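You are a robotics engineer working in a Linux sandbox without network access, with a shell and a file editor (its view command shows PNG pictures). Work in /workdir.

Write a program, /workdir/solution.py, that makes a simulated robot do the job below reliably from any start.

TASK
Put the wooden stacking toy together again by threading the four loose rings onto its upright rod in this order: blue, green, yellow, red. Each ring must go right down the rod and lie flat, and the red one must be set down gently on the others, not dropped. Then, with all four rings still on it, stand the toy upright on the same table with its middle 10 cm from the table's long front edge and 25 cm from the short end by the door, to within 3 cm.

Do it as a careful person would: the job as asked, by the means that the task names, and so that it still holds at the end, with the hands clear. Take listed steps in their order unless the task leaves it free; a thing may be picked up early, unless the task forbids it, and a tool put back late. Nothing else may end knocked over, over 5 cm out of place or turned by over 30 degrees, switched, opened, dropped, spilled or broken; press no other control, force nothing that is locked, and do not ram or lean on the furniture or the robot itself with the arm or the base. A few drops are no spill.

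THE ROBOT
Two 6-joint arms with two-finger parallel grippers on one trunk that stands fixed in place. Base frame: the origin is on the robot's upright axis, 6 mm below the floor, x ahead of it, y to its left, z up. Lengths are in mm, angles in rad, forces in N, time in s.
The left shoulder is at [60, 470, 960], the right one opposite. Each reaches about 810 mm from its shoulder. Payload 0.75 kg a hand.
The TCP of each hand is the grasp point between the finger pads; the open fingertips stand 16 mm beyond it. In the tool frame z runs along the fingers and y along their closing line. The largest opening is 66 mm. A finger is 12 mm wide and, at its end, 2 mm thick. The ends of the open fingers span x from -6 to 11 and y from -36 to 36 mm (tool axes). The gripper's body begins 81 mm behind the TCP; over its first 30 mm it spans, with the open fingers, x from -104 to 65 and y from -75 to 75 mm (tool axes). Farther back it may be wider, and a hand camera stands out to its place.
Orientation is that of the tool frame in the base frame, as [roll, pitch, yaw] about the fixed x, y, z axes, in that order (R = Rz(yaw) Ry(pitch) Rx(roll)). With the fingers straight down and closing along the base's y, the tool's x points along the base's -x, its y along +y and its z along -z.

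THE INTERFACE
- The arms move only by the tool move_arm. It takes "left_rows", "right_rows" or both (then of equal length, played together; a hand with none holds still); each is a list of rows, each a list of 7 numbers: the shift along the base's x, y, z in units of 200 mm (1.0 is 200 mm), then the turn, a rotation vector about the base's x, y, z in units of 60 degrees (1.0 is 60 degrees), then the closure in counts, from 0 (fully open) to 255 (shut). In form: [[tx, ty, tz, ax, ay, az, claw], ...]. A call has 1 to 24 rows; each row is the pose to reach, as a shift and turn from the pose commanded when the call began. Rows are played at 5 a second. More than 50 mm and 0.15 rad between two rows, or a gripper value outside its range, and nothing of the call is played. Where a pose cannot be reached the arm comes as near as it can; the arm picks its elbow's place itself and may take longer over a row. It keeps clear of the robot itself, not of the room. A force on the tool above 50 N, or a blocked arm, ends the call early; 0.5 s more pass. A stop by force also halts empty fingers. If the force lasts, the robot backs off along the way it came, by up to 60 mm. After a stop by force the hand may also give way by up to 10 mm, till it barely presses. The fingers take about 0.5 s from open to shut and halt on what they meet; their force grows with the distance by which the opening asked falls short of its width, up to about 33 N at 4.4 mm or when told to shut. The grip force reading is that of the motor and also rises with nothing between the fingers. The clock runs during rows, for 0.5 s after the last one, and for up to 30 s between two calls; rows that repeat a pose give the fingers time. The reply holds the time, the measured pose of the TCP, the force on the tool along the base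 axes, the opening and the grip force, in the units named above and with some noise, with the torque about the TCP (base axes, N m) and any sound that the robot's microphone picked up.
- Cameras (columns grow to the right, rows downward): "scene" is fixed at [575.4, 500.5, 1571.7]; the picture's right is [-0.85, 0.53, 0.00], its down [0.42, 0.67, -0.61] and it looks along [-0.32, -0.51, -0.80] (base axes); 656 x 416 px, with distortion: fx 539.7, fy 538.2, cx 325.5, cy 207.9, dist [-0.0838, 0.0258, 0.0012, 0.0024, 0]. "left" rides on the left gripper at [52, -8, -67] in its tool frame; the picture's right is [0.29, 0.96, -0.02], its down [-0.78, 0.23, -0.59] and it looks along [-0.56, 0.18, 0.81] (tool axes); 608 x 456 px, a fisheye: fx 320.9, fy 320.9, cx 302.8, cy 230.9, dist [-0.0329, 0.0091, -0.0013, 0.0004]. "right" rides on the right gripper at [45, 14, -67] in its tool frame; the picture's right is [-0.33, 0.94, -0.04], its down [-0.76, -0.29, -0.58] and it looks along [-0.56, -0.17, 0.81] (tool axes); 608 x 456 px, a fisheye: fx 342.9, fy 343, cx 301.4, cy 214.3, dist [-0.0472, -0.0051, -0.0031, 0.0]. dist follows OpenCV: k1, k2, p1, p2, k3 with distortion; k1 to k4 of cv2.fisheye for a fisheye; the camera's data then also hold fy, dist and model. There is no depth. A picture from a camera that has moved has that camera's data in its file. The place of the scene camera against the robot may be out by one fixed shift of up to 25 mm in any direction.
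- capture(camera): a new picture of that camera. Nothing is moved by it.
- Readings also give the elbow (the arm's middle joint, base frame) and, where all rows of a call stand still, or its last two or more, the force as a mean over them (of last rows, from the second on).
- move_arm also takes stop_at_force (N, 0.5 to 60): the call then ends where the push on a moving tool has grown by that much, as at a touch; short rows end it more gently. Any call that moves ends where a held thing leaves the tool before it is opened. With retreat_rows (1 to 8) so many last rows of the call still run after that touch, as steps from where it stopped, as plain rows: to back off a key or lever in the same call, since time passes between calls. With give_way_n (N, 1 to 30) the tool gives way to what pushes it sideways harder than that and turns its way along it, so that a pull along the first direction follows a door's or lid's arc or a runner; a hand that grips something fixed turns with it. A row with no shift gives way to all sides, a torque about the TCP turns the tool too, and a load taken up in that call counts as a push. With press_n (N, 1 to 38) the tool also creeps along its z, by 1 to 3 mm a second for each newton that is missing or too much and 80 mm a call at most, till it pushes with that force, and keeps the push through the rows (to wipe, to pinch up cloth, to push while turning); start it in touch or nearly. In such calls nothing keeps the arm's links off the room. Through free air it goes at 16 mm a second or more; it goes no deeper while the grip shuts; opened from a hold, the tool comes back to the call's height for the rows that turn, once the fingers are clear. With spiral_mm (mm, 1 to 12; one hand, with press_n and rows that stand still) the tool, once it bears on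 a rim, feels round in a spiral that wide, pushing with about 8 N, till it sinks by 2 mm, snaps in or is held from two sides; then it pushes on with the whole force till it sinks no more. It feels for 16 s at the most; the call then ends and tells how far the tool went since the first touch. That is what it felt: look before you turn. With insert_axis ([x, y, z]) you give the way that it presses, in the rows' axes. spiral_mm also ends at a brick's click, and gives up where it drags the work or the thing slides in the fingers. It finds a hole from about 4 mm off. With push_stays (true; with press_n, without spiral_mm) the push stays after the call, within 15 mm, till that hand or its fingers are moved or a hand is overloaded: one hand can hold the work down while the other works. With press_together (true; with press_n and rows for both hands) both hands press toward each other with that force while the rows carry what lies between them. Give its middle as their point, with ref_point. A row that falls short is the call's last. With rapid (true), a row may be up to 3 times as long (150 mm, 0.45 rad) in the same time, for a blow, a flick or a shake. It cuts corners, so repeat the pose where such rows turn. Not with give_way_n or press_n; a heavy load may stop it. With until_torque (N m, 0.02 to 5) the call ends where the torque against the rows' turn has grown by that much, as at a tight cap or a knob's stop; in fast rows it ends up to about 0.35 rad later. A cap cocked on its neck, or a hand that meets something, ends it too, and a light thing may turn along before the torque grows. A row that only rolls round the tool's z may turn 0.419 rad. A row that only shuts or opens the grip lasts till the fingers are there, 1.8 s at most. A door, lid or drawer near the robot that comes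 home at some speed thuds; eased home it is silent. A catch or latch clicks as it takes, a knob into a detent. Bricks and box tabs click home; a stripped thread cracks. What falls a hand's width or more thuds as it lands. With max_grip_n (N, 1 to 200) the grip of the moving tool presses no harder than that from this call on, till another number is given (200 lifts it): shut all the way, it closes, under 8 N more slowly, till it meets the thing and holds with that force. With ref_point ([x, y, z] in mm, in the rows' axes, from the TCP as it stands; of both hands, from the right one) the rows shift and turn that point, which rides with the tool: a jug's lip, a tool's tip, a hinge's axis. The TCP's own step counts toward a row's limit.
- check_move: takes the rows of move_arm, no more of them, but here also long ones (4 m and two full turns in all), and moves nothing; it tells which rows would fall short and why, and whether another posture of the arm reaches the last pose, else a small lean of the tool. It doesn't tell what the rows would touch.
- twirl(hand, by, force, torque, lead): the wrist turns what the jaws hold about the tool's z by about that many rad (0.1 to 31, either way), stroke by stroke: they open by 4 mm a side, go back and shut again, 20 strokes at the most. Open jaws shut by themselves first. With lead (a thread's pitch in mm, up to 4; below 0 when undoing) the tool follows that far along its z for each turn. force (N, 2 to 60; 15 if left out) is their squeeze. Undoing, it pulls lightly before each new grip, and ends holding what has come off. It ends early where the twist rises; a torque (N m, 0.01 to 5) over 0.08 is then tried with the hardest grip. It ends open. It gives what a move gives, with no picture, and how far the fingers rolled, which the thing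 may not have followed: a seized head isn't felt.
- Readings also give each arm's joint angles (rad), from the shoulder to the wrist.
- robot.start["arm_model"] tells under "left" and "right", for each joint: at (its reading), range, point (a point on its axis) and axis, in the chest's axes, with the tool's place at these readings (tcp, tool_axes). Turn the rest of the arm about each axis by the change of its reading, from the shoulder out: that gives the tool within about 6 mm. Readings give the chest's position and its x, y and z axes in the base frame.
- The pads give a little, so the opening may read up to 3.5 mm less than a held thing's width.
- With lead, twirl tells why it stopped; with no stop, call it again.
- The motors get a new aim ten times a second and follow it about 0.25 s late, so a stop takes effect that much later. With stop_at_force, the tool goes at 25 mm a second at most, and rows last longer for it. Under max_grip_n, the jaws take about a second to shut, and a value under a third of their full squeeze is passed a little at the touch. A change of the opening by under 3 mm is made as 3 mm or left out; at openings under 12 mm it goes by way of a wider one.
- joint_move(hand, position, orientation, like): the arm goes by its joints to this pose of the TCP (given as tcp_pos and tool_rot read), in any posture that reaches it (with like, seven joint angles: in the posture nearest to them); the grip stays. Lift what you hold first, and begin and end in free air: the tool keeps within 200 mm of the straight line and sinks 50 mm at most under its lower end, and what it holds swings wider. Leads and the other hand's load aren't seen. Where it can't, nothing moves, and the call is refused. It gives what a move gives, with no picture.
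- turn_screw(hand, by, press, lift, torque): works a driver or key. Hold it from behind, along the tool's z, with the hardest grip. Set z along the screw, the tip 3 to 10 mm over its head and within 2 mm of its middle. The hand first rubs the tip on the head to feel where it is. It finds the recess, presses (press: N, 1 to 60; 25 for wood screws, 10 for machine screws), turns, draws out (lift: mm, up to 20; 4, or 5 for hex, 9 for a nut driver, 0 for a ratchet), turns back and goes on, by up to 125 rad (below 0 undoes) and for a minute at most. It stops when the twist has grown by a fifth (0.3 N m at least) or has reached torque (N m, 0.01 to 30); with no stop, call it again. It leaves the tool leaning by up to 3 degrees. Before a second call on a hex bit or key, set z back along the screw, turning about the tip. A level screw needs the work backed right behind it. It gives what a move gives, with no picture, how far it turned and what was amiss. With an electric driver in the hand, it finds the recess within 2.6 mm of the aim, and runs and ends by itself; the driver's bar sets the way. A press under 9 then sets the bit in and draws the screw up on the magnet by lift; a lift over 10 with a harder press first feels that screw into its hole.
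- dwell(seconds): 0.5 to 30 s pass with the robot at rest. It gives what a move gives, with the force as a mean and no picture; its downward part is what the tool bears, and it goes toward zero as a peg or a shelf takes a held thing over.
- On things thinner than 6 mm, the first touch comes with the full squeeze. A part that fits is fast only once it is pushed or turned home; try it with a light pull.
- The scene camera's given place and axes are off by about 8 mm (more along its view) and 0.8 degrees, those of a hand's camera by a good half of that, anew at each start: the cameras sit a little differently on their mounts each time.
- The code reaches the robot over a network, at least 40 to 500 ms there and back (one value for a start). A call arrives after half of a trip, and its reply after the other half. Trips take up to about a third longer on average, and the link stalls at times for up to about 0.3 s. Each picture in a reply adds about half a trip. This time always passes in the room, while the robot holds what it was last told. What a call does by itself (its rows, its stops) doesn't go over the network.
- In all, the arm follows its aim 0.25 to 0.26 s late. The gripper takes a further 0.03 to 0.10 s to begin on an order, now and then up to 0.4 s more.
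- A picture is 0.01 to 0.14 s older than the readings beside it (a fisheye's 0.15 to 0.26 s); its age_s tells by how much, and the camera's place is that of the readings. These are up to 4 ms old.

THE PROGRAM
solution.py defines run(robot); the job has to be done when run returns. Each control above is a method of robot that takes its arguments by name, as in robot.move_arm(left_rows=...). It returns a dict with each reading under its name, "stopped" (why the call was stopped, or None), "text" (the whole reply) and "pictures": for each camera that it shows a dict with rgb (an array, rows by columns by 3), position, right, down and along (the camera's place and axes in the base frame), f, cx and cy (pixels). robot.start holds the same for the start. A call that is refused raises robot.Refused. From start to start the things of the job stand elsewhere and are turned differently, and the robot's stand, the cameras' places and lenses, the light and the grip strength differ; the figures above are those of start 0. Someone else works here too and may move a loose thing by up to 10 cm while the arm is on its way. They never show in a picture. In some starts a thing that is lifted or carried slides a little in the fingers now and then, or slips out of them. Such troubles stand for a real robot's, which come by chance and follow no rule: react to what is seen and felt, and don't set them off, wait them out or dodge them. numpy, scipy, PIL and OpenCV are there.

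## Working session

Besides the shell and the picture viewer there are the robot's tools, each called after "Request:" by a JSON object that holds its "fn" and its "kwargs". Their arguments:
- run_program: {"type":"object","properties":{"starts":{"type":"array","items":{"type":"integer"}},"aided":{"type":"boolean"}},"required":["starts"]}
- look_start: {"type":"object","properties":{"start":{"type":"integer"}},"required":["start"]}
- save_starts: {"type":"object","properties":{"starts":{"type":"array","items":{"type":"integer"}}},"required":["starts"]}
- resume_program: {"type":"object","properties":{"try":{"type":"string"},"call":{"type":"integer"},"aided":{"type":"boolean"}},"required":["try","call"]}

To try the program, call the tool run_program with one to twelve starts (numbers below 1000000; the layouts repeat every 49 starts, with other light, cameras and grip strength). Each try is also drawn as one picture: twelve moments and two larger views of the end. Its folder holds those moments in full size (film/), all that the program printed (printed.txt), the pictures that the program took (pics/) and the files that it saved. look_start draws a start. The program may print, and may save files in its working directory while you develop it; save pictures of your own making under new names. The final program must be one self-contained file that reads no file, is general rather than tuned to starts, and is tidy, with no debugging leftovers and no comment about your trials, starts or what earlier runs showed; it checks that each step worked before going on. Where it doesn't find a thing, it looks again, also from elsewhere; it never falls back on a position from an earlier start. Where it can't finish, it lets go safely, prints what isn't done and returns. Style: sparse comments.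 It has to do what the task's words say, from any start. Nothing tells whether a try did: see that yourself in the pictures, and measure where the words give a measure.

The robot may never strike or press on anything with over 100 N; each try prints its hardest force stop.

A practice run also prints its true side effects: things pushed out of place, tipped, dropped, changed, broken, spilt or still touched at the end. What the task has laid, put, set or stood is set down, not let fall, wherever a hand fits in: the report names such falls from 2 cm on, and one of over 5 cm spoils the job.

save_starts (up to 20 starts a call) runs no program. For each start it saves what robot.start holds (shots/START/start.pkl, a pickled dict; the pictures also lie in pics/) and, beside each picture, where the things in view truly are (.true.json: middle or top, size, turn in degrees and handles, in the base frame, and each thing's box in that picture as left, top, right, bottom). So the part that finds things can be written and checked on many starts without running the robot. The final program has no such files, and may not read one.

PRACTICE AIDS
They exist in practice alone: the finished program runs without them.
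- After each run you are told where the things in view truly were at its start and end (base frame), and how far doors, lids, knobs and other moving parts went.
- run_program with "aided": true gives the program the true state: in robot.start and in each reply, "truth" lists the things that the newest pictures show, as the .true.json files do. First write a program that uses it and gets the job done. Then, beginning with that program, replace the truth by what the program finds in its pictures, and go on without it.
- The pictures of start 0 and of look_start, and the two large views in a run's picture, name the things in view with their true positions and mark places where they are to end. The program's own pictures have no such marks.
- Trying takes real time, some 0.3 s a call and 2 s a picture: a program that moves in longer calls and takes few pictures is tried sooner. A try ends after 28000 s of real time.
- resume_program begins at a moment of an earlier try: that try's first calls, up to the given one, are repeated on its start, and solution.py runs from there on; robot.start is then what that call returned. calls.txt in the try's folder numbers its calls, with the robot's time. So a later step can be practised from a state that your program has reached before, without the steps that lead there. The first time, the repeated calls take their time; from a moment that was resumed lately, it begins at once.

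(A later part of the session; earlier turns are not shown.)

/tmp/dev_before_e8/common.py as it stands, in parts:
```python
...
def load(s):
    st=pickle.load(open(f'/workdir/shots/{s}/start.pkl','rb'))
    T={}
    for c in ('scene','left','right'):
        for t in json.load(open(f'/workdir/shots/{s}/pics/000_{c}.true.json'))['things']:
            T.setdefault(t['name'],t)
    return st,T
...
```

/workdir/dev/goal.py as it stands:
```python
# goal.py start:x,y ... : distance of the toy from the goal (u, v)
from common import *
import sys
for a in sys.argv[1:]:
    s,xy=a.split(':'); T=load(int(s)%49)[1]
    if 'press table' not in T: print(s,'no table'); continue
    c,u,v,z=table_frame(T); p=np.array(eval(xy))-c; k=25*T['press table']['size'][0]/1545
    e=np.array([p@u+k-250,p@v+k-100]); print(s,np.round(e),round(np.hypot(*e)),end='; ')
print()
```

Request:
{"fn": "run_program", "kwargs": {"starts": [112,113,114,115,116,117,118,119,120,121,122,123]}}

```text
start 112: the program ran to its end; ended at 247 s after 146 calls; force stops 0; side effects: none; picture: runs/034_start112/film.png
truly, at the start (base frame, mm): blue ring middle [335.0, 124.0, 764.0], turned 136.0 degrees; stacking rings middle [264.0, 228.0, 822.0], turned 151.0 degrees; green ring middle [410.0, 45.0, 764.0], turned 136.0 degrees; yellow ring middle [530.0, 11.0, 764.0], turned 50.0 degrees; red ring middle [462.0, 167.0, 764.0], turned -71.0 degrees; press table top [1016.0, -89.0, 753.0], turned -44.0 degrees; heat press platen middle [664.0, 369.0, 1031.0], turned to 49.9 degrees (shut 0.0, open 50.0)
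truly, at the end (base frame, mm): blue ring middle [409.0, 112.0, 778.0], turned 144.0 degrees; stacking rings middle [408.0, 110.0, 822.0], turned 153.0 degrees; green ring middle [408.0, 108.0, 799.0], turned 141.0 degrees; yellow ring middle [409.0, 108.0, 821.0], turned 47.0 degrees; red ring middle [409.0, 110.0, 843.0], turned -139.0 degrees; press table top [1016.0, -89.0, 753.0], turned -44.0 degrees; heat press platen middle [664.0, 369.0, 1031.0], turned to 49.9 degrees (shut 0.0, open 50.0)
truly, parts that move: heat press platen turns from 0 (shut) to 50 (open) degrees: 49.9 at the start, 49.9 to 49.9 on the way, 49.9 at the end; heat press power switch turns from 0 (shut) to 48 (open) degrees: -0 at the start, -0 to -0 on the way, -0 at the end
Done: all four rings are on the toy, and it stands at its place.

start 113: the program ran to its end; ended at 372 s after 177 calls; force stops 0; side effects: none; picture: runs/034_start113/film.png
truly, at the start (base frame, mm): blue ring middle [403.0, 56.0, 761.0], turned 142.0 degrees; stacking rings middle [301.0, 133.0, 818.0], turned -47.0 degrees; green ring middle [483.0, -13.0, 761.0], turned 142.0 degrees; yellow ring middle [582.0, -70.0, 761.0], turned 111.0 degrees; red ring middle [528.0, 109.0, 761.0], turned 115.0 degrees; press table top [1078.0, -85.0, 751.0], turned -38.0 degrees; heat press platen middle [702.0, 327.0, 1024.0], turned to 49.9 degrees (shut 0.0, open 50.0); heat press middle [707.0, 294.0, 831.0], turned -38.0 degrees; heat press power switch middle [709.0, 71.0, 830.0], turned to -0.0 degrees (shut 0.0, open 48.0)
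truly, at the end (base frame, mm): blue ring middle [481.0, 47.0, 774.0], turned 135.0 degrees; stacking rings middle [481.0, 46.0, 818.0], turned -40.0 degrees; green ring middle [483.0, 45.0, 796.0], turned 143.0 degrees; yellow ring middle [482.0, 45.0, 817.0], turned 135.0 degrees; red ring middle [482.0, 46.0, 839.0], turned 106.0 degrees; press table top [1078.0, -85.0, 751.0], turned -38.0 degrees
truly, parts that move: heat press platen turns from 0 (shut) to 50 (open) degrees: 49.9 at the start, 49.9 to 49.9 on the way, 49.9 at the end; heat press power switch turns from 0 (shut) to 48 (open) degrees: -0 at the start, -0 to -0 on the way, -0 at the end
Done: all four rings are on the toy, and it stands at its place.

start 114: the program ran to its end; ended at 303 s after 176 calls; force stops 0; side effects: none; picture: runs/034_start114/film.png
truly, at the start (base frame, mm): blue ring middle [361.0, 98.0, 752.0], turned 129.0 degrees; stacking rings middle [301.0, 204.0, 807.0], turned 143.0 degrees; green ring middle [424.0, 14.0, 752.0], turned 129.0 degrees; yellow ring middle [524.0, -73.0, 752.0], turned -31.0 degrees; red ring middle [460.0, 128.0, 752.0], turned 121.0 degrees; press table top [982.0, -185.0, 741.0], turned -51.0 degrees; heat press platen middle [704.0, 292.0, 1009.0], turned to 49.9 degrees (shut 0.0, open 50.0)
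truly, at the end (base frame, mm): blue ring middle [436.0, 74.0, 765.0], turned 134.0 degrees; stacking rings middle [435.0, 72.0, 807.0], turned 144.0 degrees; green ring middle [436.0, 71.0, 786.0], turned 132.0 degrees; yellow ring middle [435.0, 71.0, 807.0], turned -20.0 degrees; red ring middle [436.0, 71.0, 828.0], turned 113.0 degrees; press table top [982.0, -185.0, 741.0], turned -51.0 degrees
truly, parts that move: heat press platen turns from 0 (shut) to 50 (open) degrees: 49.9 at the start, 49.9 to 49.9 on the way, 49.9 at the end; heat press power switch turns from 0 (shut) to 48 (open) degrees: -0 at the start, -0 to -0 on the way, -0 at the end; mug press left jaw slides from 0 (shut) to 8 (open) mm: 0 at the start, 0 to 0 on the way, 0 at the end
Done: all four rings are on the toy, and it stands at its place.

start 115: the program ran to its end; ended at 350 s after 201 calls; force stops 0; side effects: none; picture: runs/034_start115/film.png
truly, at the start (base frame, mm): blue ring middle [387.0, 79.0, 757.0], turned 136.0 degrees; stacking rings middle [320.0, 181.0, 813.0], turned 133.0 degrees; green ring middle [459.0, 4.0, 757.0], turned 136.0 degrees; yellow ring middle [537.0, -83.0, 757.0], turned 64.0 degrees; red ring middle [492.0, 135.0, 757.0], turned -58.0 degrees; press table top [1035.0, -128.0, 746.0], turned -44.0 degrees; heat press platen middle [697.0, 311.0, 1015.0], turned to 49.9 degrees (shut 0.0, open 50.0)
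truly, at the end (base frame, mm): blue ring middle [465.0, 61.0, 770.0], turned 140.0 degrees; stacking rings middle [464.0, 61.0, 813.0], turned 136.0 degrees; green ring middle [466.0, 60.0, 791.0], turned 140.0 degrees; yellow ring middle [466.0, 60.0, 812.0], turned 83.0 degrees; red ring middle [466.0, 62.0, 833.0], turned -66.0 degrees; press table top [1035.0, -128.0, 746.0], turned -44.0 degrees
truly, parts that move: heat press platen turns from 0 (shut) to 50 (open) degrees: 49.9 at the start, 49.9 to 49.9 on the way, 49.9 at the end; heat press power switch turns from 0 (shut) to 48 (open) degrees: -0 at the start, -0 to -0 on the way, -0 at the end; dial turns from 0 (shut) to 355 (open) degrees: 0 at the start, 0 to 0 on the way, 0 at the end
Trying again: the green ring is not under the hand.
Done: all four rings are on the toy, and it stands at its place.

start 116: the program ran to its end; ended at 407 s after 191 calls; force stops 0; side effects: none; picture: runs/034_start116/film.png
truly, at the start (base frame, mm): blue ring middle [426.0, 89.0, 732.0], turned 133.0 degrees; stacking rings middle [359.0, 190.0, 787.0], turned 131.0 degrees; green ring middle [495.0, 9.0, 732.0], turned 133.0 degrees; yellow ring middle [575.0, -80.0, 732.0], turned 163.0 degrees; red ring middle [548.0, 103.0, 732.0], turned -123.0 degrees; press table top [1070.0, -157.0, 721.0], turned -47.0 degrees
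truly, at the end (base frame, mm): blue ring middle [499.0, 67.0, 744.0], turned 142.0 degrees; stacking rings middle [498.0, 68.0, 787.0], turned 135.0 degrees; green ring middle [500.0, 67.0, 765.0], turned 140.0 degrees; yellow ring middle [500.0, 66.0, 786.0], turned -149.0 degrees; red ring middle [500.0, 69.0, 807.0], turned -125.0 degrees; press table top [1070.0, -157.0, 721.0], turned -47.0 degrees
truly, parts that move: heat press platen turns from 0 (shut) to 50 (open) degrees: 49.9 at the start, 49.9 to 49.9 on the way, 49.9 at the end; heat press power switch turns from 0 (shut) to 48 (open) degrees: -0 at the start, -0 to -0 on the way, -0 at the end; dial turns from 0 (shut) to 355 (open) degrees: 0 at the start, 0 to 0 on the way, 0 at the end
Trying again: the yellow ring has moved.
Done: all four rings are on the toy, and it stands at its place.

start 117: the program ran to its end; ended at 334 s after 182 calls; force stops 0; side effects: none; picture: runs/034_start117/film.png
truly, at the start (base frame, mm): blue ring middle [393.0, 117.0, 785.0], turned 141.0 degrees; stacking rings middle [308.0, 213.0, 842.0], turned -124.0 degrees; green ring middle [474.0, 45.0, 785.0], turned 141.0 degrees; yellow ring middle [578.0, -15.0, 785.0], turned -55.0 degrees; red ring middle [505.0, 175.0, 785.0], turned 156.0 degrees; press table top [1078.0, -46.0, 774.0], turned -39.0 degrees; heat press platen middle [697.0, 381.0, 1052.0], turned to 49.9 degrees (shut 0.0, open 50.0); heat press middle [702.0, 348.0, 855.0], turned -39.0 degrees
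truly, at the end (base frame, mm): blue ring middle [464.0, 108.0, 798.0], turned 145.0 degrees; stacking rings middle [463.0, 109.0, 842.0], turned -126.0 degrees; green ring middle [464.0, 107.0, 820.0], turned 145.0 degrees; yellow ring middle [465.0, 107.0, 842.0], turned -44.0 degrees; red ring middle [464.0, 109.0, 864.0], turned 148.0 degrees; heat press platen middle [697.0, 381.0, 1052.0], turned to 49.9 degrees (shut 0.0, open 50.0)
truly, parts that move: heat press platen turns from 0 (shut) to 50 (open) degrees: 49.9 at the start, 49.9 to 49.9 on the way, 49.9 at the end; heat press power switch turns from 0 (shut) to 48 (open) degrees: -0 at the start, -0 to -0 on the way, -0 at the end
Done: all four rings are on the toy, and it stands at its place.

start 118: the program ran to its end; ended at 261 s after 146 calls; force stops 0; side effects: none; picture: runs/034_start118/film.png
truly, at the start (base frame, mm): blue ring middle [405.0, 175.0, 752.0], turned 141.0 degrees; stacking rings middle [325.0, 267.0, 808.0], turned 123.0 degrees; green ring middle [483.0, 104.0, 752.0], turned 141.0 degrees; yellow ring middle [575.0, 18.0, 752.0], turned -168.0 degrees; red ring middle [506.0, 241.0, 752.0], turned -97.0 degrees; press table top [1071.0, 11.0, 741.0], turned -39.0 degrees
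truly, at the end (base frame, mm): blue ring middle [481.0, 165.0, 765.0], turned 141.0 degrees; stacking rings middle [483.0, 164.0, 808.0], turned 123.0 degrees; green ring middle [481.0, 163.0, 786.0], turned -177.0 degrees; yellow ring middle [484.0, 163.0, 807.0], turned -143.0 degrees; red ring middle [484.0, 163.0, 828.0], turned -106.0 degrees; press table top [1071.0, 11.0, 741.0], turned -39.0 degrees
truly, parts that move: heat press power switch turns from 0 (shut) to 48 (open) degrees: -0 at the start, -0 to -0 on the way, -0 at the end; heat press platen turns from 0 (shut) to 50 (open) degrees: 49.9 at the start, 49.9 to 49.9 on the way, 49.9 at the end; dial turns from 0 (shut) to 355 (open) degrees: 0 at the start, 0 to 0 on the way, 0 at the end
Done: all four rings are on the toy, and it stands at its place.

start 119: the program ran to its end; ended at 265 s after 154 calls; force stops 0; side effects: none; picture: runs/034_start119/film.png
truly, at the start (base frame, mm): blue ring middle [391.0, 172.0, 739.0], turned 140.0 degrees; stacking rings middle [314.0, 262.0, 794.0], turned 150.0 degrees; green ring middle [466.0, 102.0, 739.0], turned 140.0 degrees; yellow ring middle [566.0, 22.0, 739.0], turned -6.0 degrees; red ring middle [502.0, 233.0, 739.0], turned 138.0 degrees; press table top [1039.0, 7.0, 728.0], turned -40.0 degrees; heat press platen middle [684.0, 419.0, 995.0], turned to 49.9 degrees (shut 0.0, open 50.0)
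truly, at the end (base frame, mm): blue ring middle [473.0, 159.0, 751.0], turned 143.0 degrees; stacking rings middle [474.0, 159.0, 794.0], turned 151.0 degrees; green ring middle [475.0, 160.0, 772.0], turned 142.0 degrees; yellow ring middle [477.0, 158.0, 793.0], turned -8.0 degrees; red ring middle [474.0, 160.0, 814.0], turned 130.0 degrees; press table top [1039.0, 7.0, 728.0], turned -40.0 degrees; heat press platen middle [684.0, 419.0, 995.0], turned to 49.9 degrees (shut 0.0, open 50.0)
truly, parts that move: heat press platen turns from 0 (shut) to 50 (open) degrees: 49.9 at the start, 49.9 to 49.9 on the way, 49.9 at the end; heat press power switch turns from 0 (shut) to 48 (open) degrees: -0 at the start, -0 to -0 on the way, -0 at the end; mug press left jaw slides from 0 (shut) to 8 (open) mm: 0 at the start, 0 to 0 on the way, 0 at the end
Trying again: the yellow ring has moved.
Done: all four rings are on the toy, and it stands at its place.

start 120: the program ran to its end; ended at 315 s after 175 calls; force stops 0; side effects: none; picture: runs/034_start120/film.png
truly, at the start (base frame, mm): blue ring middle [361.0, 128.0, 746.0], turned 142.0 degrees; stacking rings middle [281.0, 223.0, 802.0], turned 132.0 degrees; green ring middle [441.0, 58.0, 746.0], turned 142.0 degrees; yellow ring middle [542.0, -21.0, 746.0], turned -140.0 degrees; red ring middle [484.0, 172.0, 746.0], turned 67.0 degrees; press table top [1033.0, -18.0, 735.0], turned -38.0 degrees; heat press platen middle [655.0, 391.0, 1004.0], turned to 49.9 degrees (shut 0.0, open 50.0)
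truly, at the end (base frame, mm): blue ring middle [441.0, 121.0, 759.0], turned 144.0 degrees; stacking rings middle [441.0, 119.0, 802.0], turned 137.0 degrees; green ring middle [442.0, 120.0, 780.0], turned 145.0 degrees; yellow ring middle [442.0, 117.0, 801.0], turned -124.0 degrees; red ring middle [442.0, 118.0, 822.0], turned 59.0 degrees; press table top [1033.0, -18.0, 735.0], turned -38.0 degrees; heat press platen middle [655.0, 391.0, 1004.0], turned to 49.9 degrees (shut 0.0, open 50.0)
truly, parts that move: heat press platen turns from 0 (shut) to 50 (open) degrees: 49.9 at the start, 49.9 to 49.9 on the way, 49.9 at the end; heat press power switch turns from 0 (shut) to 48 (open) degrees: -0 at the start, -0 to -0 on the way, -0 at the end; dial turns from 0 (shut) to 355 (open) degrees: 0 at the start, 0 to 0 on the way, 0 at the end
Done: all four rings are on the toy, and it stands at its place.

start 121: the program ran to its end; ended at 308 s after 178 calls; force stops 0; side effects: none; picture: runs/034_start121/film.png
truly, at the start (base frame, mm): blue ring middle [381.0, 93.0, 730.0], turned 136.0 degrees; stacking rings middle [296.0, 183.0, 786.0], turned 60.0 degrees; green ring middle [453.0, 18.0, 730.0], turned 136.0 degrees; yellow ring middle [552.0, -66.0, 730.0], turned -38.0 degrees; red ring middle [493.0, 139.0, 730.0], turned -115.0 degrees; press table top [1024.0, -119.0, 720.0], turned -44.0 degrees; heat press platen middle [692.0, 320.0, 987.0], turned to 49.9 degrees (shut 0.0, open 50.0); heat press power switch middle [675.0, 71.0, 798.0], turned to -0.0 degrees (shut 0.0, open 48.0); taped coaster middle [658.0, -132.0, 722.0], turned 131.0 degrees
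truly, at the end (base frame, mm): blue ring middle [459.0, 77.0, 743.0], turned 140.0 degrees; stacking rings middle [458.0, 78.0, 786.0], turned 65.0 degrees; green ring middle [460.0, 78.0, 764.0], turned 140.0 degrees; yellow ring middle [459.0, 79.0, 785.0], turned -18.0 degrees; red ring middle [459.0, 78.0, 806.0], turned -122.0 degrees; press table top [1024.0, -119.0, 720.0], turned -44.0 degrees
truly, parts that move: heat press platen turns from 0 (shut) to 50 (open) degrees: 49.9 at the start, 49.9 to 49.9 on the way, 49.9 at the end; heat press power switch turns from 0 (shut) to 48 (open) degrees: -0 at the start, -0 to -0 on the way, -0 at the end; mug press left jaw slides from 0 (shut) to 8 (open) mm: 0 at the start, 0 to 0 on the way, 0 at the end
Done: all four rings are on the toy, and it stands at its place.

start 122: the program ran to its end; ended at 345 s after 183 calls; force stops 0; side effects: none; picture: runs/034_start122/film.png
truly, at the start (base frame, mm): blue ring middle [431.0, 31.0, 780.0], turned 137.0 degrees; stacking rings middle [348.0, 130.0, 838.0], turned 154.0 degrees; green ring middle [506.0, -47.0, 780.0], turned 137.0 degrees; yellow ring middle [627.0, -92.0, 780.0], turned -93.0 degrees; red ring middle [568.0, 58.0, 780.0], turned 84.0 degrees; press table top [1103.0, -181.0, 769.0], turned -43.0 degrees
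truly, at the end (base frame, mm): blue ring middle [503.0, 18.0, 793.0], turned 140.0 degrees; stacking rings middle [502.0, 17.0, 838.0], turned 157.0 degrees; green ring middle [504.0, 17.0, 815.0], turned 155.0 degrees; yellow ring middle [504.0, 16.0, 837.0], turned -71.0 degrees; red ring middle [503.0, 15.0, 859.0], turned 77.0 degrees; press table top [1103.0, -181.0, 769.0], turned -43.0 degrees
truly, parts that move: heat press platen turns from 0 (shut) to 50 (open) degrees: 49.9 at the start, 49.9 to 49.9 on the way, 49.9 at the end; heat press power switch turns from 0 (shut) to 48 (open) degrees: -0 at the start, -0 to -0 on the way, -0 at the end; mug press left jaw slides from 0 (shut) to 9 (open) mm: 0 at the start, 0 to 0 on the way, 0 at the end
Done: all four rings are on the toy, and it stands at its place.

start 123: the program ran to its end; ended at 309 s after 182 calls; force stops 0; side effects: none; picture: runs/034_start123/film.png
truly, at the start (base frame, mm): blue ring middle [406.0, 58.0, 735.0], turned 129.0 degrees; stacking rings middle [339.0, 167.0, 791.0], turned 134.0 degrees; green ring middle [467.0, -25.0, 735.0], turned 129.0 degrees; yellow ring middle [530.0, -125.0, 735.0], turned -44.0 degrees; red ring middle [552.0, 76.0, 735.0], turned -29.0 degrees; press table top [1018.0, -225.0, 725.0], turned -51.0 degrees; heat press platen middle [747.0, 249.0, 991.0], turned to 49.9 degrees (shut 0.0, open 50.0)
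truly, at the end (base frame, mm): blue ring middle [482.0, 31.0, 748.0], turned 131.0 degrees; stacking rings middle [482.0, 30.0, 791.0], turned 135.0 degrees; green ring middle [484.0, 30.0, 769.0], turned 132.0 degrees; yellow ring middle [483.0, 28.0, 790.0], turned -26.0 degrees; red ring middle [482.0, 29.0, 811.0], turned -37.0 degrees; press table top [1018.0, -225.0, 725.0], turned -51.0 degrees
truly, parts that move: heat press platen turns from 0 (shut) to 50 (open) degrees: 49.9 at the start, 49.9 to 49.9 on the way, 49.9 at the end; heat press power switch turns from 0 (shut) to 48 (open) degrees: -0 at the start, -0 to -0 on the way, -0 at the end; dial turns from 0 (shut) to 355 (open) degrees: 0 at the start, 0 to 0 on the way, 0 at the end
Done: all four rings are on the toy, and it stands at its place.
```

```bash
cd /workdir/dev && python3 goal.py 112:408,110 113:481,46 114:435,72 115:464,61 116:498,68 117:463,109 118:483,164 119:474,159 120:441,119 121:458,78 122:502,17 123:482,30; cat common.py; ls ../runs/034_start115 ../runs/034_start115/film; cat ../runs/034_start115/printed.txt
```

```text
112 [14. -6.] 15; 113 [6. 1.] 6; 114 [ 7. -6.] 9; 115 [ 11. -10.] 15; 116 [ 8. -9.] 13; 117 [ 4. -3.] 5; 118 no table
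119 [ 7. -0.] 7; 120 [7. 1.] 8; 121 [ 6. -3.] 6; 122 [ 6. -2.] 6; 123 [ 6. -2.] 7; 
import json, pickle, numpy as np, os
def load(s):
    st=pickle.load(open(f'/workdir/shots/{s}/start.pkl','rb'))
    T={}
    for c in ('scene','left','right'):
        for t in json.load(open(f'/workdir/shots/{s}/pics/000_{c}.true.json'))['things']:
            T.setdefault(t['name'],t)
    return st,T
def table_frame(T):
    t=T['press table']; a=np.radians(t['yaw']); u=np.array([np.cos(a),np.sin(a)]); v=np.array([-u[1],u[0]])
    c=np.array(t['top'][:2])-u*t['size'][0]/2-v*t['size'][1]/2
    return c,u,v,t['top'][2]
import glob, cv2
def calls(run):
    out=[]
    for f in sorted(glob.glob(f'/workdir/runs/{run}*/call_*.pkl')):
        n,kw,d=pickle.load(open(f,'rb'))
        for p in d['pictures'].values(): p['rgb']=cv2.imdecode(p['rgb'],1)
        out.append((n,kw,d))
    return out
../runs/034_start115:
calls.txt
film
film.png
pics
printed.txt
solution.py

../runs/034_start115/film:
00_0s.png
01_13s.png
02_43s.png
03_59s.png
04_83s.png
05_102s.png
06_132s.png
07_158s.png
08_205s.png
09_242s.png
10_303s.png
11_350s.png
Trying again: the green ring is not under the hand.
Done: all four rings are on the toy, and it stands at its place.
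```

View /workdir/runs/034_start115/film.png

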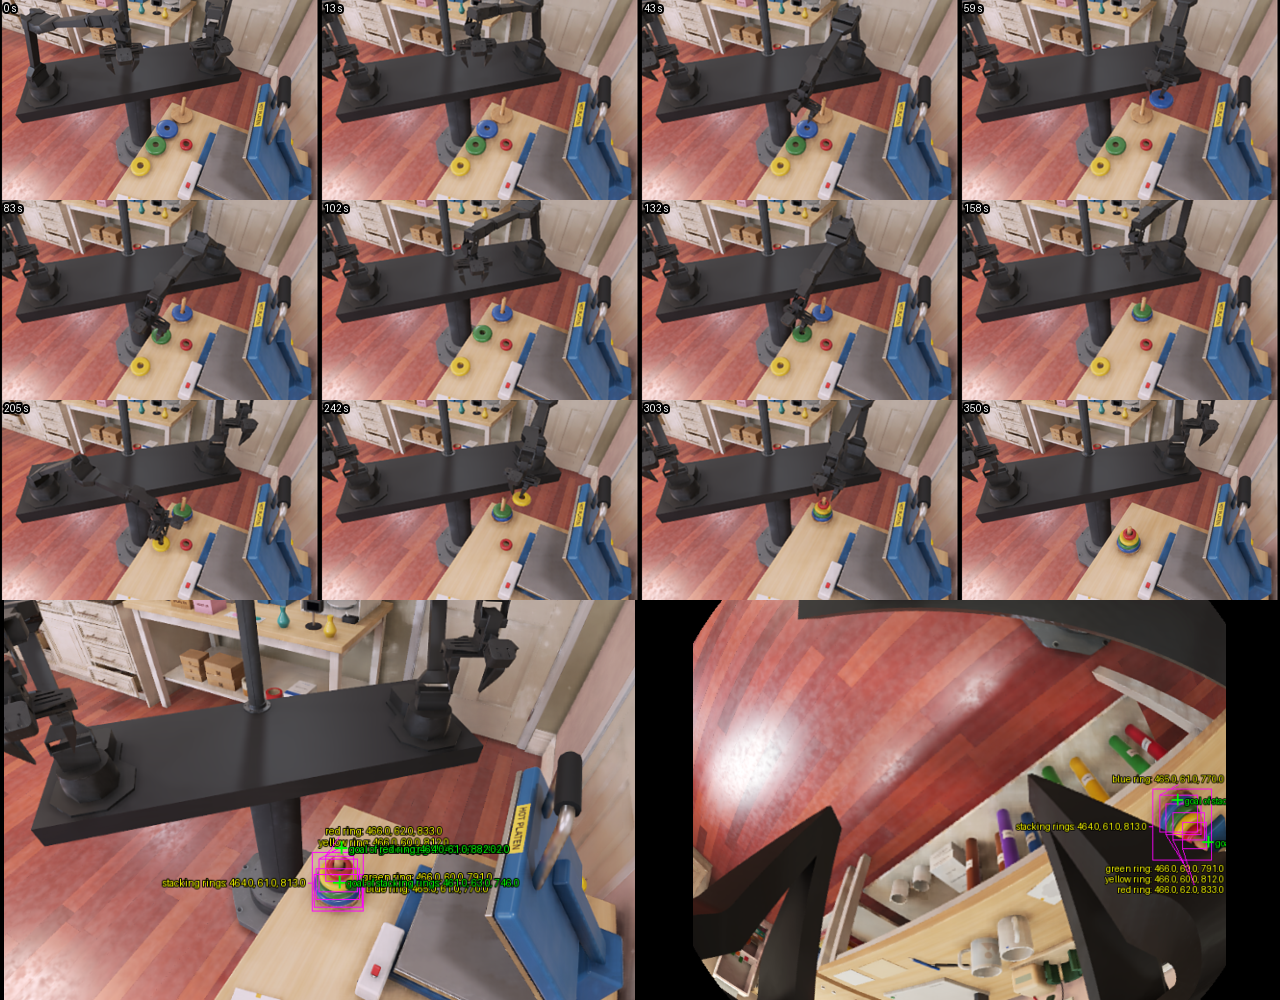

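Request:
{"fn": "run_program", "kwargs": {"starts": [124,125,126,127,128,129,130,131,132,133,134,135]}}

```text
start 124: the program ran to its end; ended at 328 s after 178 calls; force stops 0; side effects: none; picture: runs/035_start124/film.png
truly, at the start (base frame, mm): blue ring middle [397.0, 120.0, 731.0], turned 141.0 degrees; stacking rings middle [323.0, 214.0, 787.0], turned 130.0 degrees; green ring middle [477.0, 50.0, 731.0], turned 141.0 degrees; yellow ring middle [581.0, -24.0, 731.0], turned -107.0 degrees; red ring middle [519.0, 172.0, 731.0], turned 154.0 degrees; press table top [1069.0, -34.0, 721.0], turned -39.0 degrees; heat press platen middle [690.0, 377.0, 988.0], turned to 49.9 degrees (shut 0.0, open 50.0)
truly, at the end (base frame, mm): blue ring middle [474.0, 110.0, 744.0], turned 146.0 degrees; stacking rings middle [475.0, 111.0, 787.0], turned 133.0 degrees; green ring middle [477.0, 111.0, 765.0], turned 144.0 degrees; yellow ring middle [477.0, 110.0, 786.0], turned -96.0 degrees; red ring middle [476.0, 109.0, 807.0], turned 146.0 degrees; press table top [1069.0, -34.0, 721.0], turned -39.0 degrees
truly, parts that move: heat press platen turns from 0 (shut) to 50 (open) degrees: 49.9 at the start, 49.9 to 49.9 on the way, 49.9 at the end; heat press power switch turns from 0 (shut) to 48 (open) degrees: -0 at the start, -0 to -0 on the way, -0 at the end; dial turns from 0 (shut) to 355 (open) degrees: 0 at the start, 0 to 0 on the way, 0 at the end; mug press left jaw slides from 0 (shut) to 8 (open) mm: 0 at the start, 0 to 0 on the way, 0 at the end
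Done: all four rings are on the toy, and it stands at its place.

start 125: the program ran to its end; ended at 389 s after 186 calls; force stops 0; side effects: none; picture: runs/035_start125/film.png
truly, at the start (base frame, mm): blue ring middle [426.0, 52.0, 741.0], turned 132.0 degrees; stacking rings middle [356.0, 157.0, 797.0], turned 137.0 degrees; green ring middle [491.0, -27.0, 741.0], turned 132.0 degrees; yellow ring middle [588.0, -110.0, 741.0], turned 63.0 degrees; red ring middle [547.0, 72.0, 741.0], turned 144.0 degrees; press table top [1045.0, -197.0, 731.0], turned -48.0 degrees
truly, at the end (base frame, mm): blue ring middle [506.0, 31.0, 754.0], turned 132.0 degrees; stacking rings middle [506.0, 32.0, 797.0], turned 138.0 degrees; green ring middle [506.0, 29.0, 775.0], turned 138.0 degrees; yellow ring middle [504.0, 31.0, 796.0], turned 120.0 degrees; red ring middle [505.0, 30.0, 817.0], turned 137.0 degrees; press table top [1045.0, -197.0, 731.0], turned -48.0 degrees
truly, parts that move: heat press platen turns from 0 (shut) to 50 (open) degrees: 49.9 at the start, 49.9 to 49.9 on the way, 49.9 at the end; heat press power switch turns from 0 (shut) to 48 (open) degrees: -0 at the start, -0 to -0 on the way, -0 at the end; mug press left jaw slides from 0 (shut) to 8 (open) mm: 0 at the start, 0 to 0 on the way, 0 at the end
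Trying again: the blue ring has moved.
Done: all four rings are on the toy, and it stands at its place.

start 126: the program ran to its end; ended at 291 s after 165 calls; force stops 0; side effects: none; picture: runs/035_start126/film.png
truly, at the start (base frame, mm): blue ring middle [419.0, 165.0, 756.0], turned 142.0 degrees; stacking rings middle [341.0, 260.0, 813.0], turned 131.0 degrees; green ring middle [501.0, 95.0, 756.0], turned 142.0 degrees; yellow ring middle [597.0, 18.0, 756.0], turned 160.0 degrees; red ring middle [529.0, 248.0, 756.0], turned 145.0 degrees; press table top [1106.0, 19.0, 745.0], turned -38.0 degrees; heat press platen middle [718.0, 437.0, 1023.0], turned to 49.9 degrees (shut 0.0, open 50.0)
truly, at the end (base frame, mm): blue ring middle [490.0, 156.0, 769.0], turned 144.0 degrees; stacking rings middle [491.0, 158.0, 813.0], turned 130.0 degrees; green ring middle [492.0, 156.0, 791.0], turned 146.0 degrees; yellow ring middle [493.0, 157.0, 813.0], turned 179.0 degrees; red ring middle [489.0, 156.0, 835.0], turned 74.0 degrees; press table top [1106.0, 19.0, 745.0], turned -38.0 degrees
truly, parts that move: heat press platen turns from 0 (shut) to 50 (open) degrees: 49.9 at the start, 49.9 to 49.9 on the way, 49.9 at the end; heat press power switch turns from 0 (shut) to 48 (open) degrees: -0 at the start, -0 to -0 on the way, -0 at the end
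Done: all four rings are on the toy, and it stands at its place.

start 127: the program ran to its end; ended at 351 s after 188 calls; force stops 0; side effects: none; picture: runs/035_start127/film.png
truly, at the start (base frame, mm): blue ring middle [419.0, 74.0, 773.0], turned 138.0 degrees; stacking rings middle [333.0, 178.0, 831.0], turned 123.0 degrees; green ring middle [498.0, -4.0, 773.0], turned 138.0 degrees; yellow ring middle [609.0, -45.0, 773.0], turned -37.0 degrees; red ring middle [549.0, 103.0, 773.0], turned -133.0 degrees; press table top [1112.0, -132.0, 762.0], turned -42.0 degrees; heat press platen middle [739.0, 324.0, 1043.0], turned to 49.9 degrees (shut 0.0, open 50.0)
truly, at the end (base frame, mm): blue ring middle [486.0, 66.0, 786.0], turned 142.0 degrees; stacking rings middle [485.0, 65.0, 831.0], turned 126.0 degrees; green ring middle [485.0, 67.0, 808.0], turned 144.0 degrees; yellow ring middle [486.0, 65.0, 830.0], turned -15.0 degrees; red ring middle [486.0, 66.0, 853.0], turned -140.0 degrees; press table top [1112.0, -132.0, 762.0], turned -42.0 degrees
truly, parts that move: heat press platen turns from 0 (shut) to 50 (open) degrees: 49.9 at the start, 49.9 to 49.9 on the way, 49.9 at the end; heat press power switch turns from 0 (shut) to 48 (open) degrees: -0 at the start, -0 to -0 on the way, -0 at the end
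Trying again: the green ring has moved.
Done: all four rings are on the toy, and it stands at its place.

start 128: the program ran to its end; ended at 276 s after 148 calls; force stops 0; side effects: none; picture: runs/035_start128/film.png
truly, at the start (base frame, mm): blue ring middle [363.0, 137.0, 768.0], turned 139.0 degrees; stacking rings middle [272.0, 238.0, 826.0], turned 125.0 degrees; green ring middle [444.0, 60.0, 768.0], turned 139.0 degrees; yellow ring middle [532.0, -13.0, 768.0], turned -119.0 degrees; red ring middle [492.0, 174.0, 768.0], turned -43.0 degrees; press table top [1056.0, -55.0, 757.0], turned -41.0 degrees
truly, at the end (base frame, mm): blue ring middle [432.0, 129.0, 782.0], turned 146.0 degrees; stacking rings middle [431.0, 130.0, 826.0], turned 132.0 degrees; green ring middle [432.0, 128.0, 804.0], turned 146.0 degrees; yellow ring middle [432.0, 128.0, 826.0], turned -114.0 degrees; red ring middle [433.0, 128.0, 848.0], turned -48.0 degrees; press table top [1056.0, -55.0, 757.0], turned -41.0 degrees; heat press platen middle [677.0, 391.0, 1037.0], turned to 49.9 degrees (shut 0.0, open 50.0)
truly, parts that move: heat press platen turns from 0 (shut) to 50 (open) degrees: 49.9 at the start, 49.9 to 49.9 on the way, 49.9 at the end; heat press power switch turns from 0 (shut) to 48 (open) degrees: -0 at the start, -0 to -0 on the way, -0 at the end
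Done: all four rings are on the toy, and it stands at its place.

start 129: the program ran to its end; ended at 260 s after 144 calls; force stops 0; side effects: none; picture: runs/035_start129/film.png
truly, at the start (base frame, mm): blue ring middle [364.0, 210.0, 733.0], turned 142.0 degrees; stacking rings middle [280.0, 301.0, 788.0], turned 156.0 degrees; green ring middle [442.0, 141.0, 733.0], turned 142.0 degrees; yellow ring middle [526.0, 69.0, 733.0], turned -25.0 degrees; red ring middle [470.0, 269.0, 733.0], turned -124.0 degrees; press table top [1025.0, 66.0, 722.0], turned -38.0 degrees; heat press platen middle [654.0, 470.0, 987.0], turned to 49.9 degrees (shut 0.0, open 50.0)
truly, at the end (base frame, mm): blue ring middle [446.0, 197.0, 745.0], turned 146.0 degrees; stacking rings middle [444.0, 198.0, 788.0], turned 158.0 degrees; green ring middle [444.0, 197.0, 766.0], turned 146.0 degrees; yellow ring middle [444.0, 200.0, 787.0], turned -1.0 degrees; red ring middle [445.0, 197.0, 808.0], turned -133.0 degrees; press table top [1025.0, 66.0, 722.0], turned -38.0 degrees; heat press platen middle [654.0, 470.0, 987.0], turned to 49.9 degrees (shut 0.0, open 50.0)
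truly, parts that move: heat press platen turns from 0 (shut) to 50 (open) degrees: 49.9 at the start, 49.9 to 49.9 on the way, 49.9 at the end; heat press power switch turns from 0 (shut) to 48 (open) degrees: -0 at the start, -0 to -0 on the way, -0 at the end
Done: all four rings are on the toy, and it stands at its place.

start 130: the program ran to its end; ended at 245 s after 144 calls; force stops 0; side effects: none; picture: runs/035_start130/film.png
truly, at the start (base frame, mm): blue ring middle [359.0, 178.0, 749.0], turned 141.0 degrees; stacking rings middle [269.0, 270.0, 805.0], turned 133.0 degrees; green ring middle [438.0, 107.0, 749.0], turned 141.0 degrees; yellow ring middle [528.0, 46.0, 749.0], turned 93.0 degrees; red ring middle [484.0, 226.0, 749.0], turned -157.0 degrees; heat press platen middle [658.0, 443.0, 1011.0], turned to 49.9 degrees (shut 0.0, open 50.0)
truly, at the end (base frame, mm): blue ring middle [439.0, 166.0, 761.0], turned 145.0 degrees; stacking rings middle [438.0, 165.0, 805.0], turned 138.0 degrees; green ring middle [438.0, 165.0, 783.0], turned 147.0 degrees; yellow ring middle [438.0, 164.0, 804.0], turned 105.0 degrees; red ring middle [439.0, 165.0, 826.0], turned -166.0 degrees; press table top [1031.0, 27.0, 738.0], turned -39.0 degrees; heat press platen middle [658.0, 443.0, 1011.0], turned to 49.9 degrees (shut 0.0, open 50.0)
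truly, parts that move: heat press platen turns from 0 (shut) to 50 (open) degrees: 49.9 at the start, 49.9 to 49.9 on the way, 49.9 at the end; heat press power switch turns from 0 (shut) to 48 (open) degrees: -0 at the start, -0 to -0 on the way, -0 at the end
Done: all four rings are on the toy, and it stands at its place.

start 131: the program ran to its end; ended at 377 s after 181 calls; force stops 0; side effects: none; picture: runs/035_start131/film.png
truly, at the start (base frame, mm): blue ring middle [371.0, 137.0, 770.0], turned 140.0 degrees; stacking rings middle [286.0, 236.0, 826.0], turned 141.0 degrees; green ring middle [450.0, 65.0, 770.0], turned 140.0 degrees; yellow ring middle [543.0, -28.0, 770.0], turned 179.0 degrees; red ring middle [479.0, 193.0, 770.0], turned -163.0 degrees; press table top [1048.0, -26.0, 759.0], turned -40.0 degrees; heat press platen middle [675.0, 398.0, 1032.0], turned to 49.9 degrees (shut 0.0, open 50.0)
truly, at the end (base frame, mm): blue ring middle [443.0, 125.0, 783.0], turned 139.0 degrees; stacking rings middle [444.0, 127.0, 826.0], turned 143.0 degrees; green ring middle [446.0, 128.0, 804.0], turned 145.0 degrees; yellow ring middle [445.0, 125.0, 826.0], turned -169.0 degrees; red ring middle [444.0, 127.0, 847.0], turned -173.0 degrees; press table top [1048.0, -26.0, 759.0], turned -40.0 degrees; heat press platen middle [675.0, 398.0, 1032.0], turned to 49.9 degrees (shut 0.0, open 50.0)
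truly, parts that move: heat press platen turns from 0 (shut) to 50 (open) degrees: 49.9 at the start, 49.9 to 49.9 on the way, 49.9 at the end; heat press power switch turns from 0 (shut) to 48 (open) degrees: -0 at the start, -0 to -0 on the way, -0 at the end; dial turns from 0 (shut) to 355 (open) degrees: 0 at the start, 0 to 0 on the way, 0 at the end
Done: all four rings are on the toy, and it stands at its place.

start 132: the program ran to its end; ended at 320 s after 180 calls; force stops 0; side effects: none; picture: runs/035_start132/film.png
truly, at the start (base frame, mm): blue ring middle [412.0, 89.0, 767.0], turned 132.0 degrees; stacking rings middle [341.0, 197.0, 823.0], turned -128.0 degrees; green ring middle [481.0, 7.0, 767.0], turned 132.0 degrees; yellow ring middle [563.0, -104.0, 767.0], turned 124.0 degrees; red ring middle [527.0, 108.0, 767.0], turned 46.0 degrees; press table top [1058.0, -172.0, 756.0], turned -48.0 degrees
truly, at the end (base frame, mm): blue ring middle [485.0, 69.0, 780.0], turned 136.0 degrees; stacking rings middle [484.0, 71.0, 823.0], turned -130.0 degrees; green ring middle [484.0, 70.0, 801.0], turned 137.0 degrees; yellow ring middle [486.0, 72.0, 823.0], turned 135.0 degrees; red ring middle [484.0, 71.0, 844.0], turned 41.0 degrees
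truly, parts that move: heat press platen turns from 0 (shut) to 50 (open) degrees: 49.9 at the start, 49.9 to 49.9 on the way, 49.9 at the end; heat press power switch turns from 0 (shut) to 48 (open) degrees: -0 at the start, -0 to -0 on the way, -0 at the end
Done: all four rings are on the toy, and it stands at its place.

start 133: the program ran to its end; ended at 294 s after 147 calls; force stops 0; side effects: none; picture: runs/035_start133/film.png
truly, at the start (base frame, mm): blue ring middle [381.0, 183.0, 758.0], turned 141.0 degrees; stacking rings middle [296.0, 277.0, 815.0], turned 142.0 degrees; green ring middle [460.0, 112.0, 758.0], turned 141.0 degrees; yellow ring middle [554.0, 36.0, 758.0], turned 35.0 degrees; red ring middle [486.0, 272.0, 758.0], turned -65.0 degrees; heat press platen middle [685.0, 448.0, 1021.0], turned to 49.9 degrees (shut 0.0, open 50.0); heat press middle [691.0, 415.0, 828.0], turned -39.0 degrees; heat press power switch middle [689.0, 193.0, 828.0], turned to -0.0 degrees (shut 0.0, open 48.0)
truly, at the end (base frame, mm): blue ring middle [456.0, 170.0, 771.0], turned 142.0 degrees; stacking rings middle [457.0, 170.0, 815.0], turned 143.0 degrees; green ring middle [457.0, 170.0, 793.0], turned 120.0 degrees; yellow ring middle [457.0, 169.0, 814.0], turned 40.0 degrees; red ring middle [457.0, 169.0, 836.0], turned -137.0 degrees
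truly, parts that move: heat press platen turns from 0 (shut) to 50 (open) degrees: 49.9 at the start, 49.9 to 49.9 on the way, 49.9 at the end; heat press power switch turns from 0 (shut) to 48 (open) degrees: -0 at the start, -0 to -0 on the way, -0 at the end
Done: all four rings are on the toy, and it stands at its place.

start 134: the program ran to its end; ended at 338 s after 178 calls; force stops 0; side effects: none; picture: runs/035_start134/film.png
truly, at the start (base frame, mm): blue ring middle [383.0, 126.0, 777.0], turned 139.0 degrees; stacking rings middle [306.0, 230.0, 835.0], turned 136.0 degrees; green ring middle [461.0, 52.0, 777.0], turned 139.0 degrees; yellow ring middle [536.0, -28.0, 777.0], turned 138.0 degrees; red ring middle [509.0, 163.0, 777.0], turned 120.0 degrees; press table top [1063.0, -50.0, 766.0], turned -41.0 degrees; heat press platen middle [696.0, 386.0, 1044.0], turned to 49.9 degrees (shut 0.0, open 50.0)
truly, at the end (base frame, mm): blue ring middle [460.0, 114.0, 791.0], turned 141.0 degrees; stacking rings middle [460.0, 114.0, 835.0], turned 139.0 degrees; green ring middle [461.0, 115.0, 812.0], turned 144.0 degrees; yellow ring middle [459.0, 112.0, 834.0], turned 150.0 degrees; red ring middle [461.0, 114.0, 856.0], turned 112.0 degrees; press table top [1063.0, -50.0, 766.0], turned -41.0 degrees; heat press platen middle [696.0, 386.0, 1044.0], turned to 49.9 degrees (shut 0.0, open 50.0)
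truly, parts that move: heat press platen turns from 0 (shut) to 50 (open) degrees: 49.9 at the start, 49.9 to 49.9 on the way, 49.9 at the end; heat press power switch turns from 0 (shut) to 48 (open) degrees: -0 at the start, -0 to -0 on the way, -0 at the end; dial turns from 0 (shut) to 355 (open) degrees: 0 at the start, 0 to 0 on the way, 0 at the end
Done: all four rings are on the toy, and it stands at its place.

start 135: the program ran to its end; ended at 319 s after 175 calls; force stops 0; side effects: none; picture: runs/035_start135/film.png
truly, at the start (base frame, mm): blue ring middle [406.0, 149.0, 772.0], turned 140.0 degrees; stacking rings middle [320.0, 246.0, 830.0], turned 131.0 degrees; green ring middle [484.0, 75.0, 772.0], turned 140.0 degrees; yellow ring middle [587.0, 8.0, 772.0], turned 96.0 degrees; red ring middle [533.0, 188.0, 772.0], turned 108.0 degrees; press table top [1082.0, -26.0, 761.0], turned -40.0 degrees; heat press platen middle [712.0, 405.0, 1039.0], turned to 49.9 degrees (shut 0.0, open 50.0)
truly, at the end (base frame, mm): blue ring middle [478.0, 138.0, 786.0], turned 147.0 degrees; stacking rings middle [479.0, 138.0, 830.0], turned 136.0 degrees; green ring middle [478.0, 138.0, 807.0], turned 150.0 degrees; yellow ring middle [482.0, 139.0, 829.0], turned 118.0 degrees; red ring middle [481.0, 137.0, 851.0], turned 101.0 degrees; press table top [1082.0, -26.0, 761.0], turned -40.0 degrees
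truly, parts that move: heat press platen turns from 0 (shut) to 50 (open) degrees: 49.9 at the start, 49.9 to 49.9 on the way, 49.9 at the end; heat press power switch turns from 0 (shut) to 48 (open) degrees: -0 at the start, -0 to -0 on the way, -0 at the end
Trying again: the green ring has moved.
Done: all four rings are on the toy, and it stands at its place.
```

```bash
cd /workdir/dev; python3 goal.py 124:475,111 125:506,32 126:491,158 127:485,65 128:431,130 129:444,198 130:438,165 131:444,127 132:484,71 133:457,170 134:460,114 135:479,138
python3 - <<'E'
from common import *
rows=[]
for s in range(49):
    T=load(s)[1]
    if 'press table' in T and 'stacking rings' in T:
        rows.append((T['press table']['size'][0],T['press table']['size'][1],T['stacking rings']['size'][2],T['blue ring']['size'][0]))
r=np.array(rows); print(len(r)); 
for k in (2,3): print((r[:,0]/r[:,k]).mean(),(r[:,0]/r[:,k]).std(),(r[:,1]/r[:,k]).mean(),(r[:,1]/r[:,k]).std())
kx,ky=(r[:,0]/r[:,2]).mean(),(r[:,1]/r[:,2]).mean()
for s,toy,top,yaw in ((118,(483,164),(1071,11),-39),(126,(491,158),(1106,19),-38),(128,(431,130),(1056,-55),-41),(135,(479,138),(1082,-26),-40)):
    h=load(s%49)[1]['stacking rings']['size'][2]; L,Wd=kx*h,ky*h
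    a=np.radians(yaw); u=np.array([np.cos(a),np.sin(a)]); v=np.array([-u[1],u[0]])
    p=np.array(toy)-(np.array(top)-u*L/2-v*Wd/2); k=25*L/1545
    e=np.array([p@u+k-250,p@v+k-100]); print(s,e.round(),round(np.hypot(*e)))
E
```

```text
124 [11. -8.] 13; 125 [3. 1.] 3; 126 no table
127 [ 8. -5.] 10; 128 no table
129 [5. 0.] 5; 130 [10. -4.] 10; 131 [ 8. -8.] 11; 132 [ 8. -6.] 10; 133 [ 8. -2.] 8; 134 [11. -4.] 12; 135 no table

43
11.750359435472078 0.11709412251548364 4.968154662756605 0.05171395985257095
14.67133044179446 0.14091359022888997 6.203159802397406 0.061731818115411195
118 [-3.  2.] 3
126 [11. -3.] 11
128 [-6. -1.] 6
135 [14.  4.] 14
```

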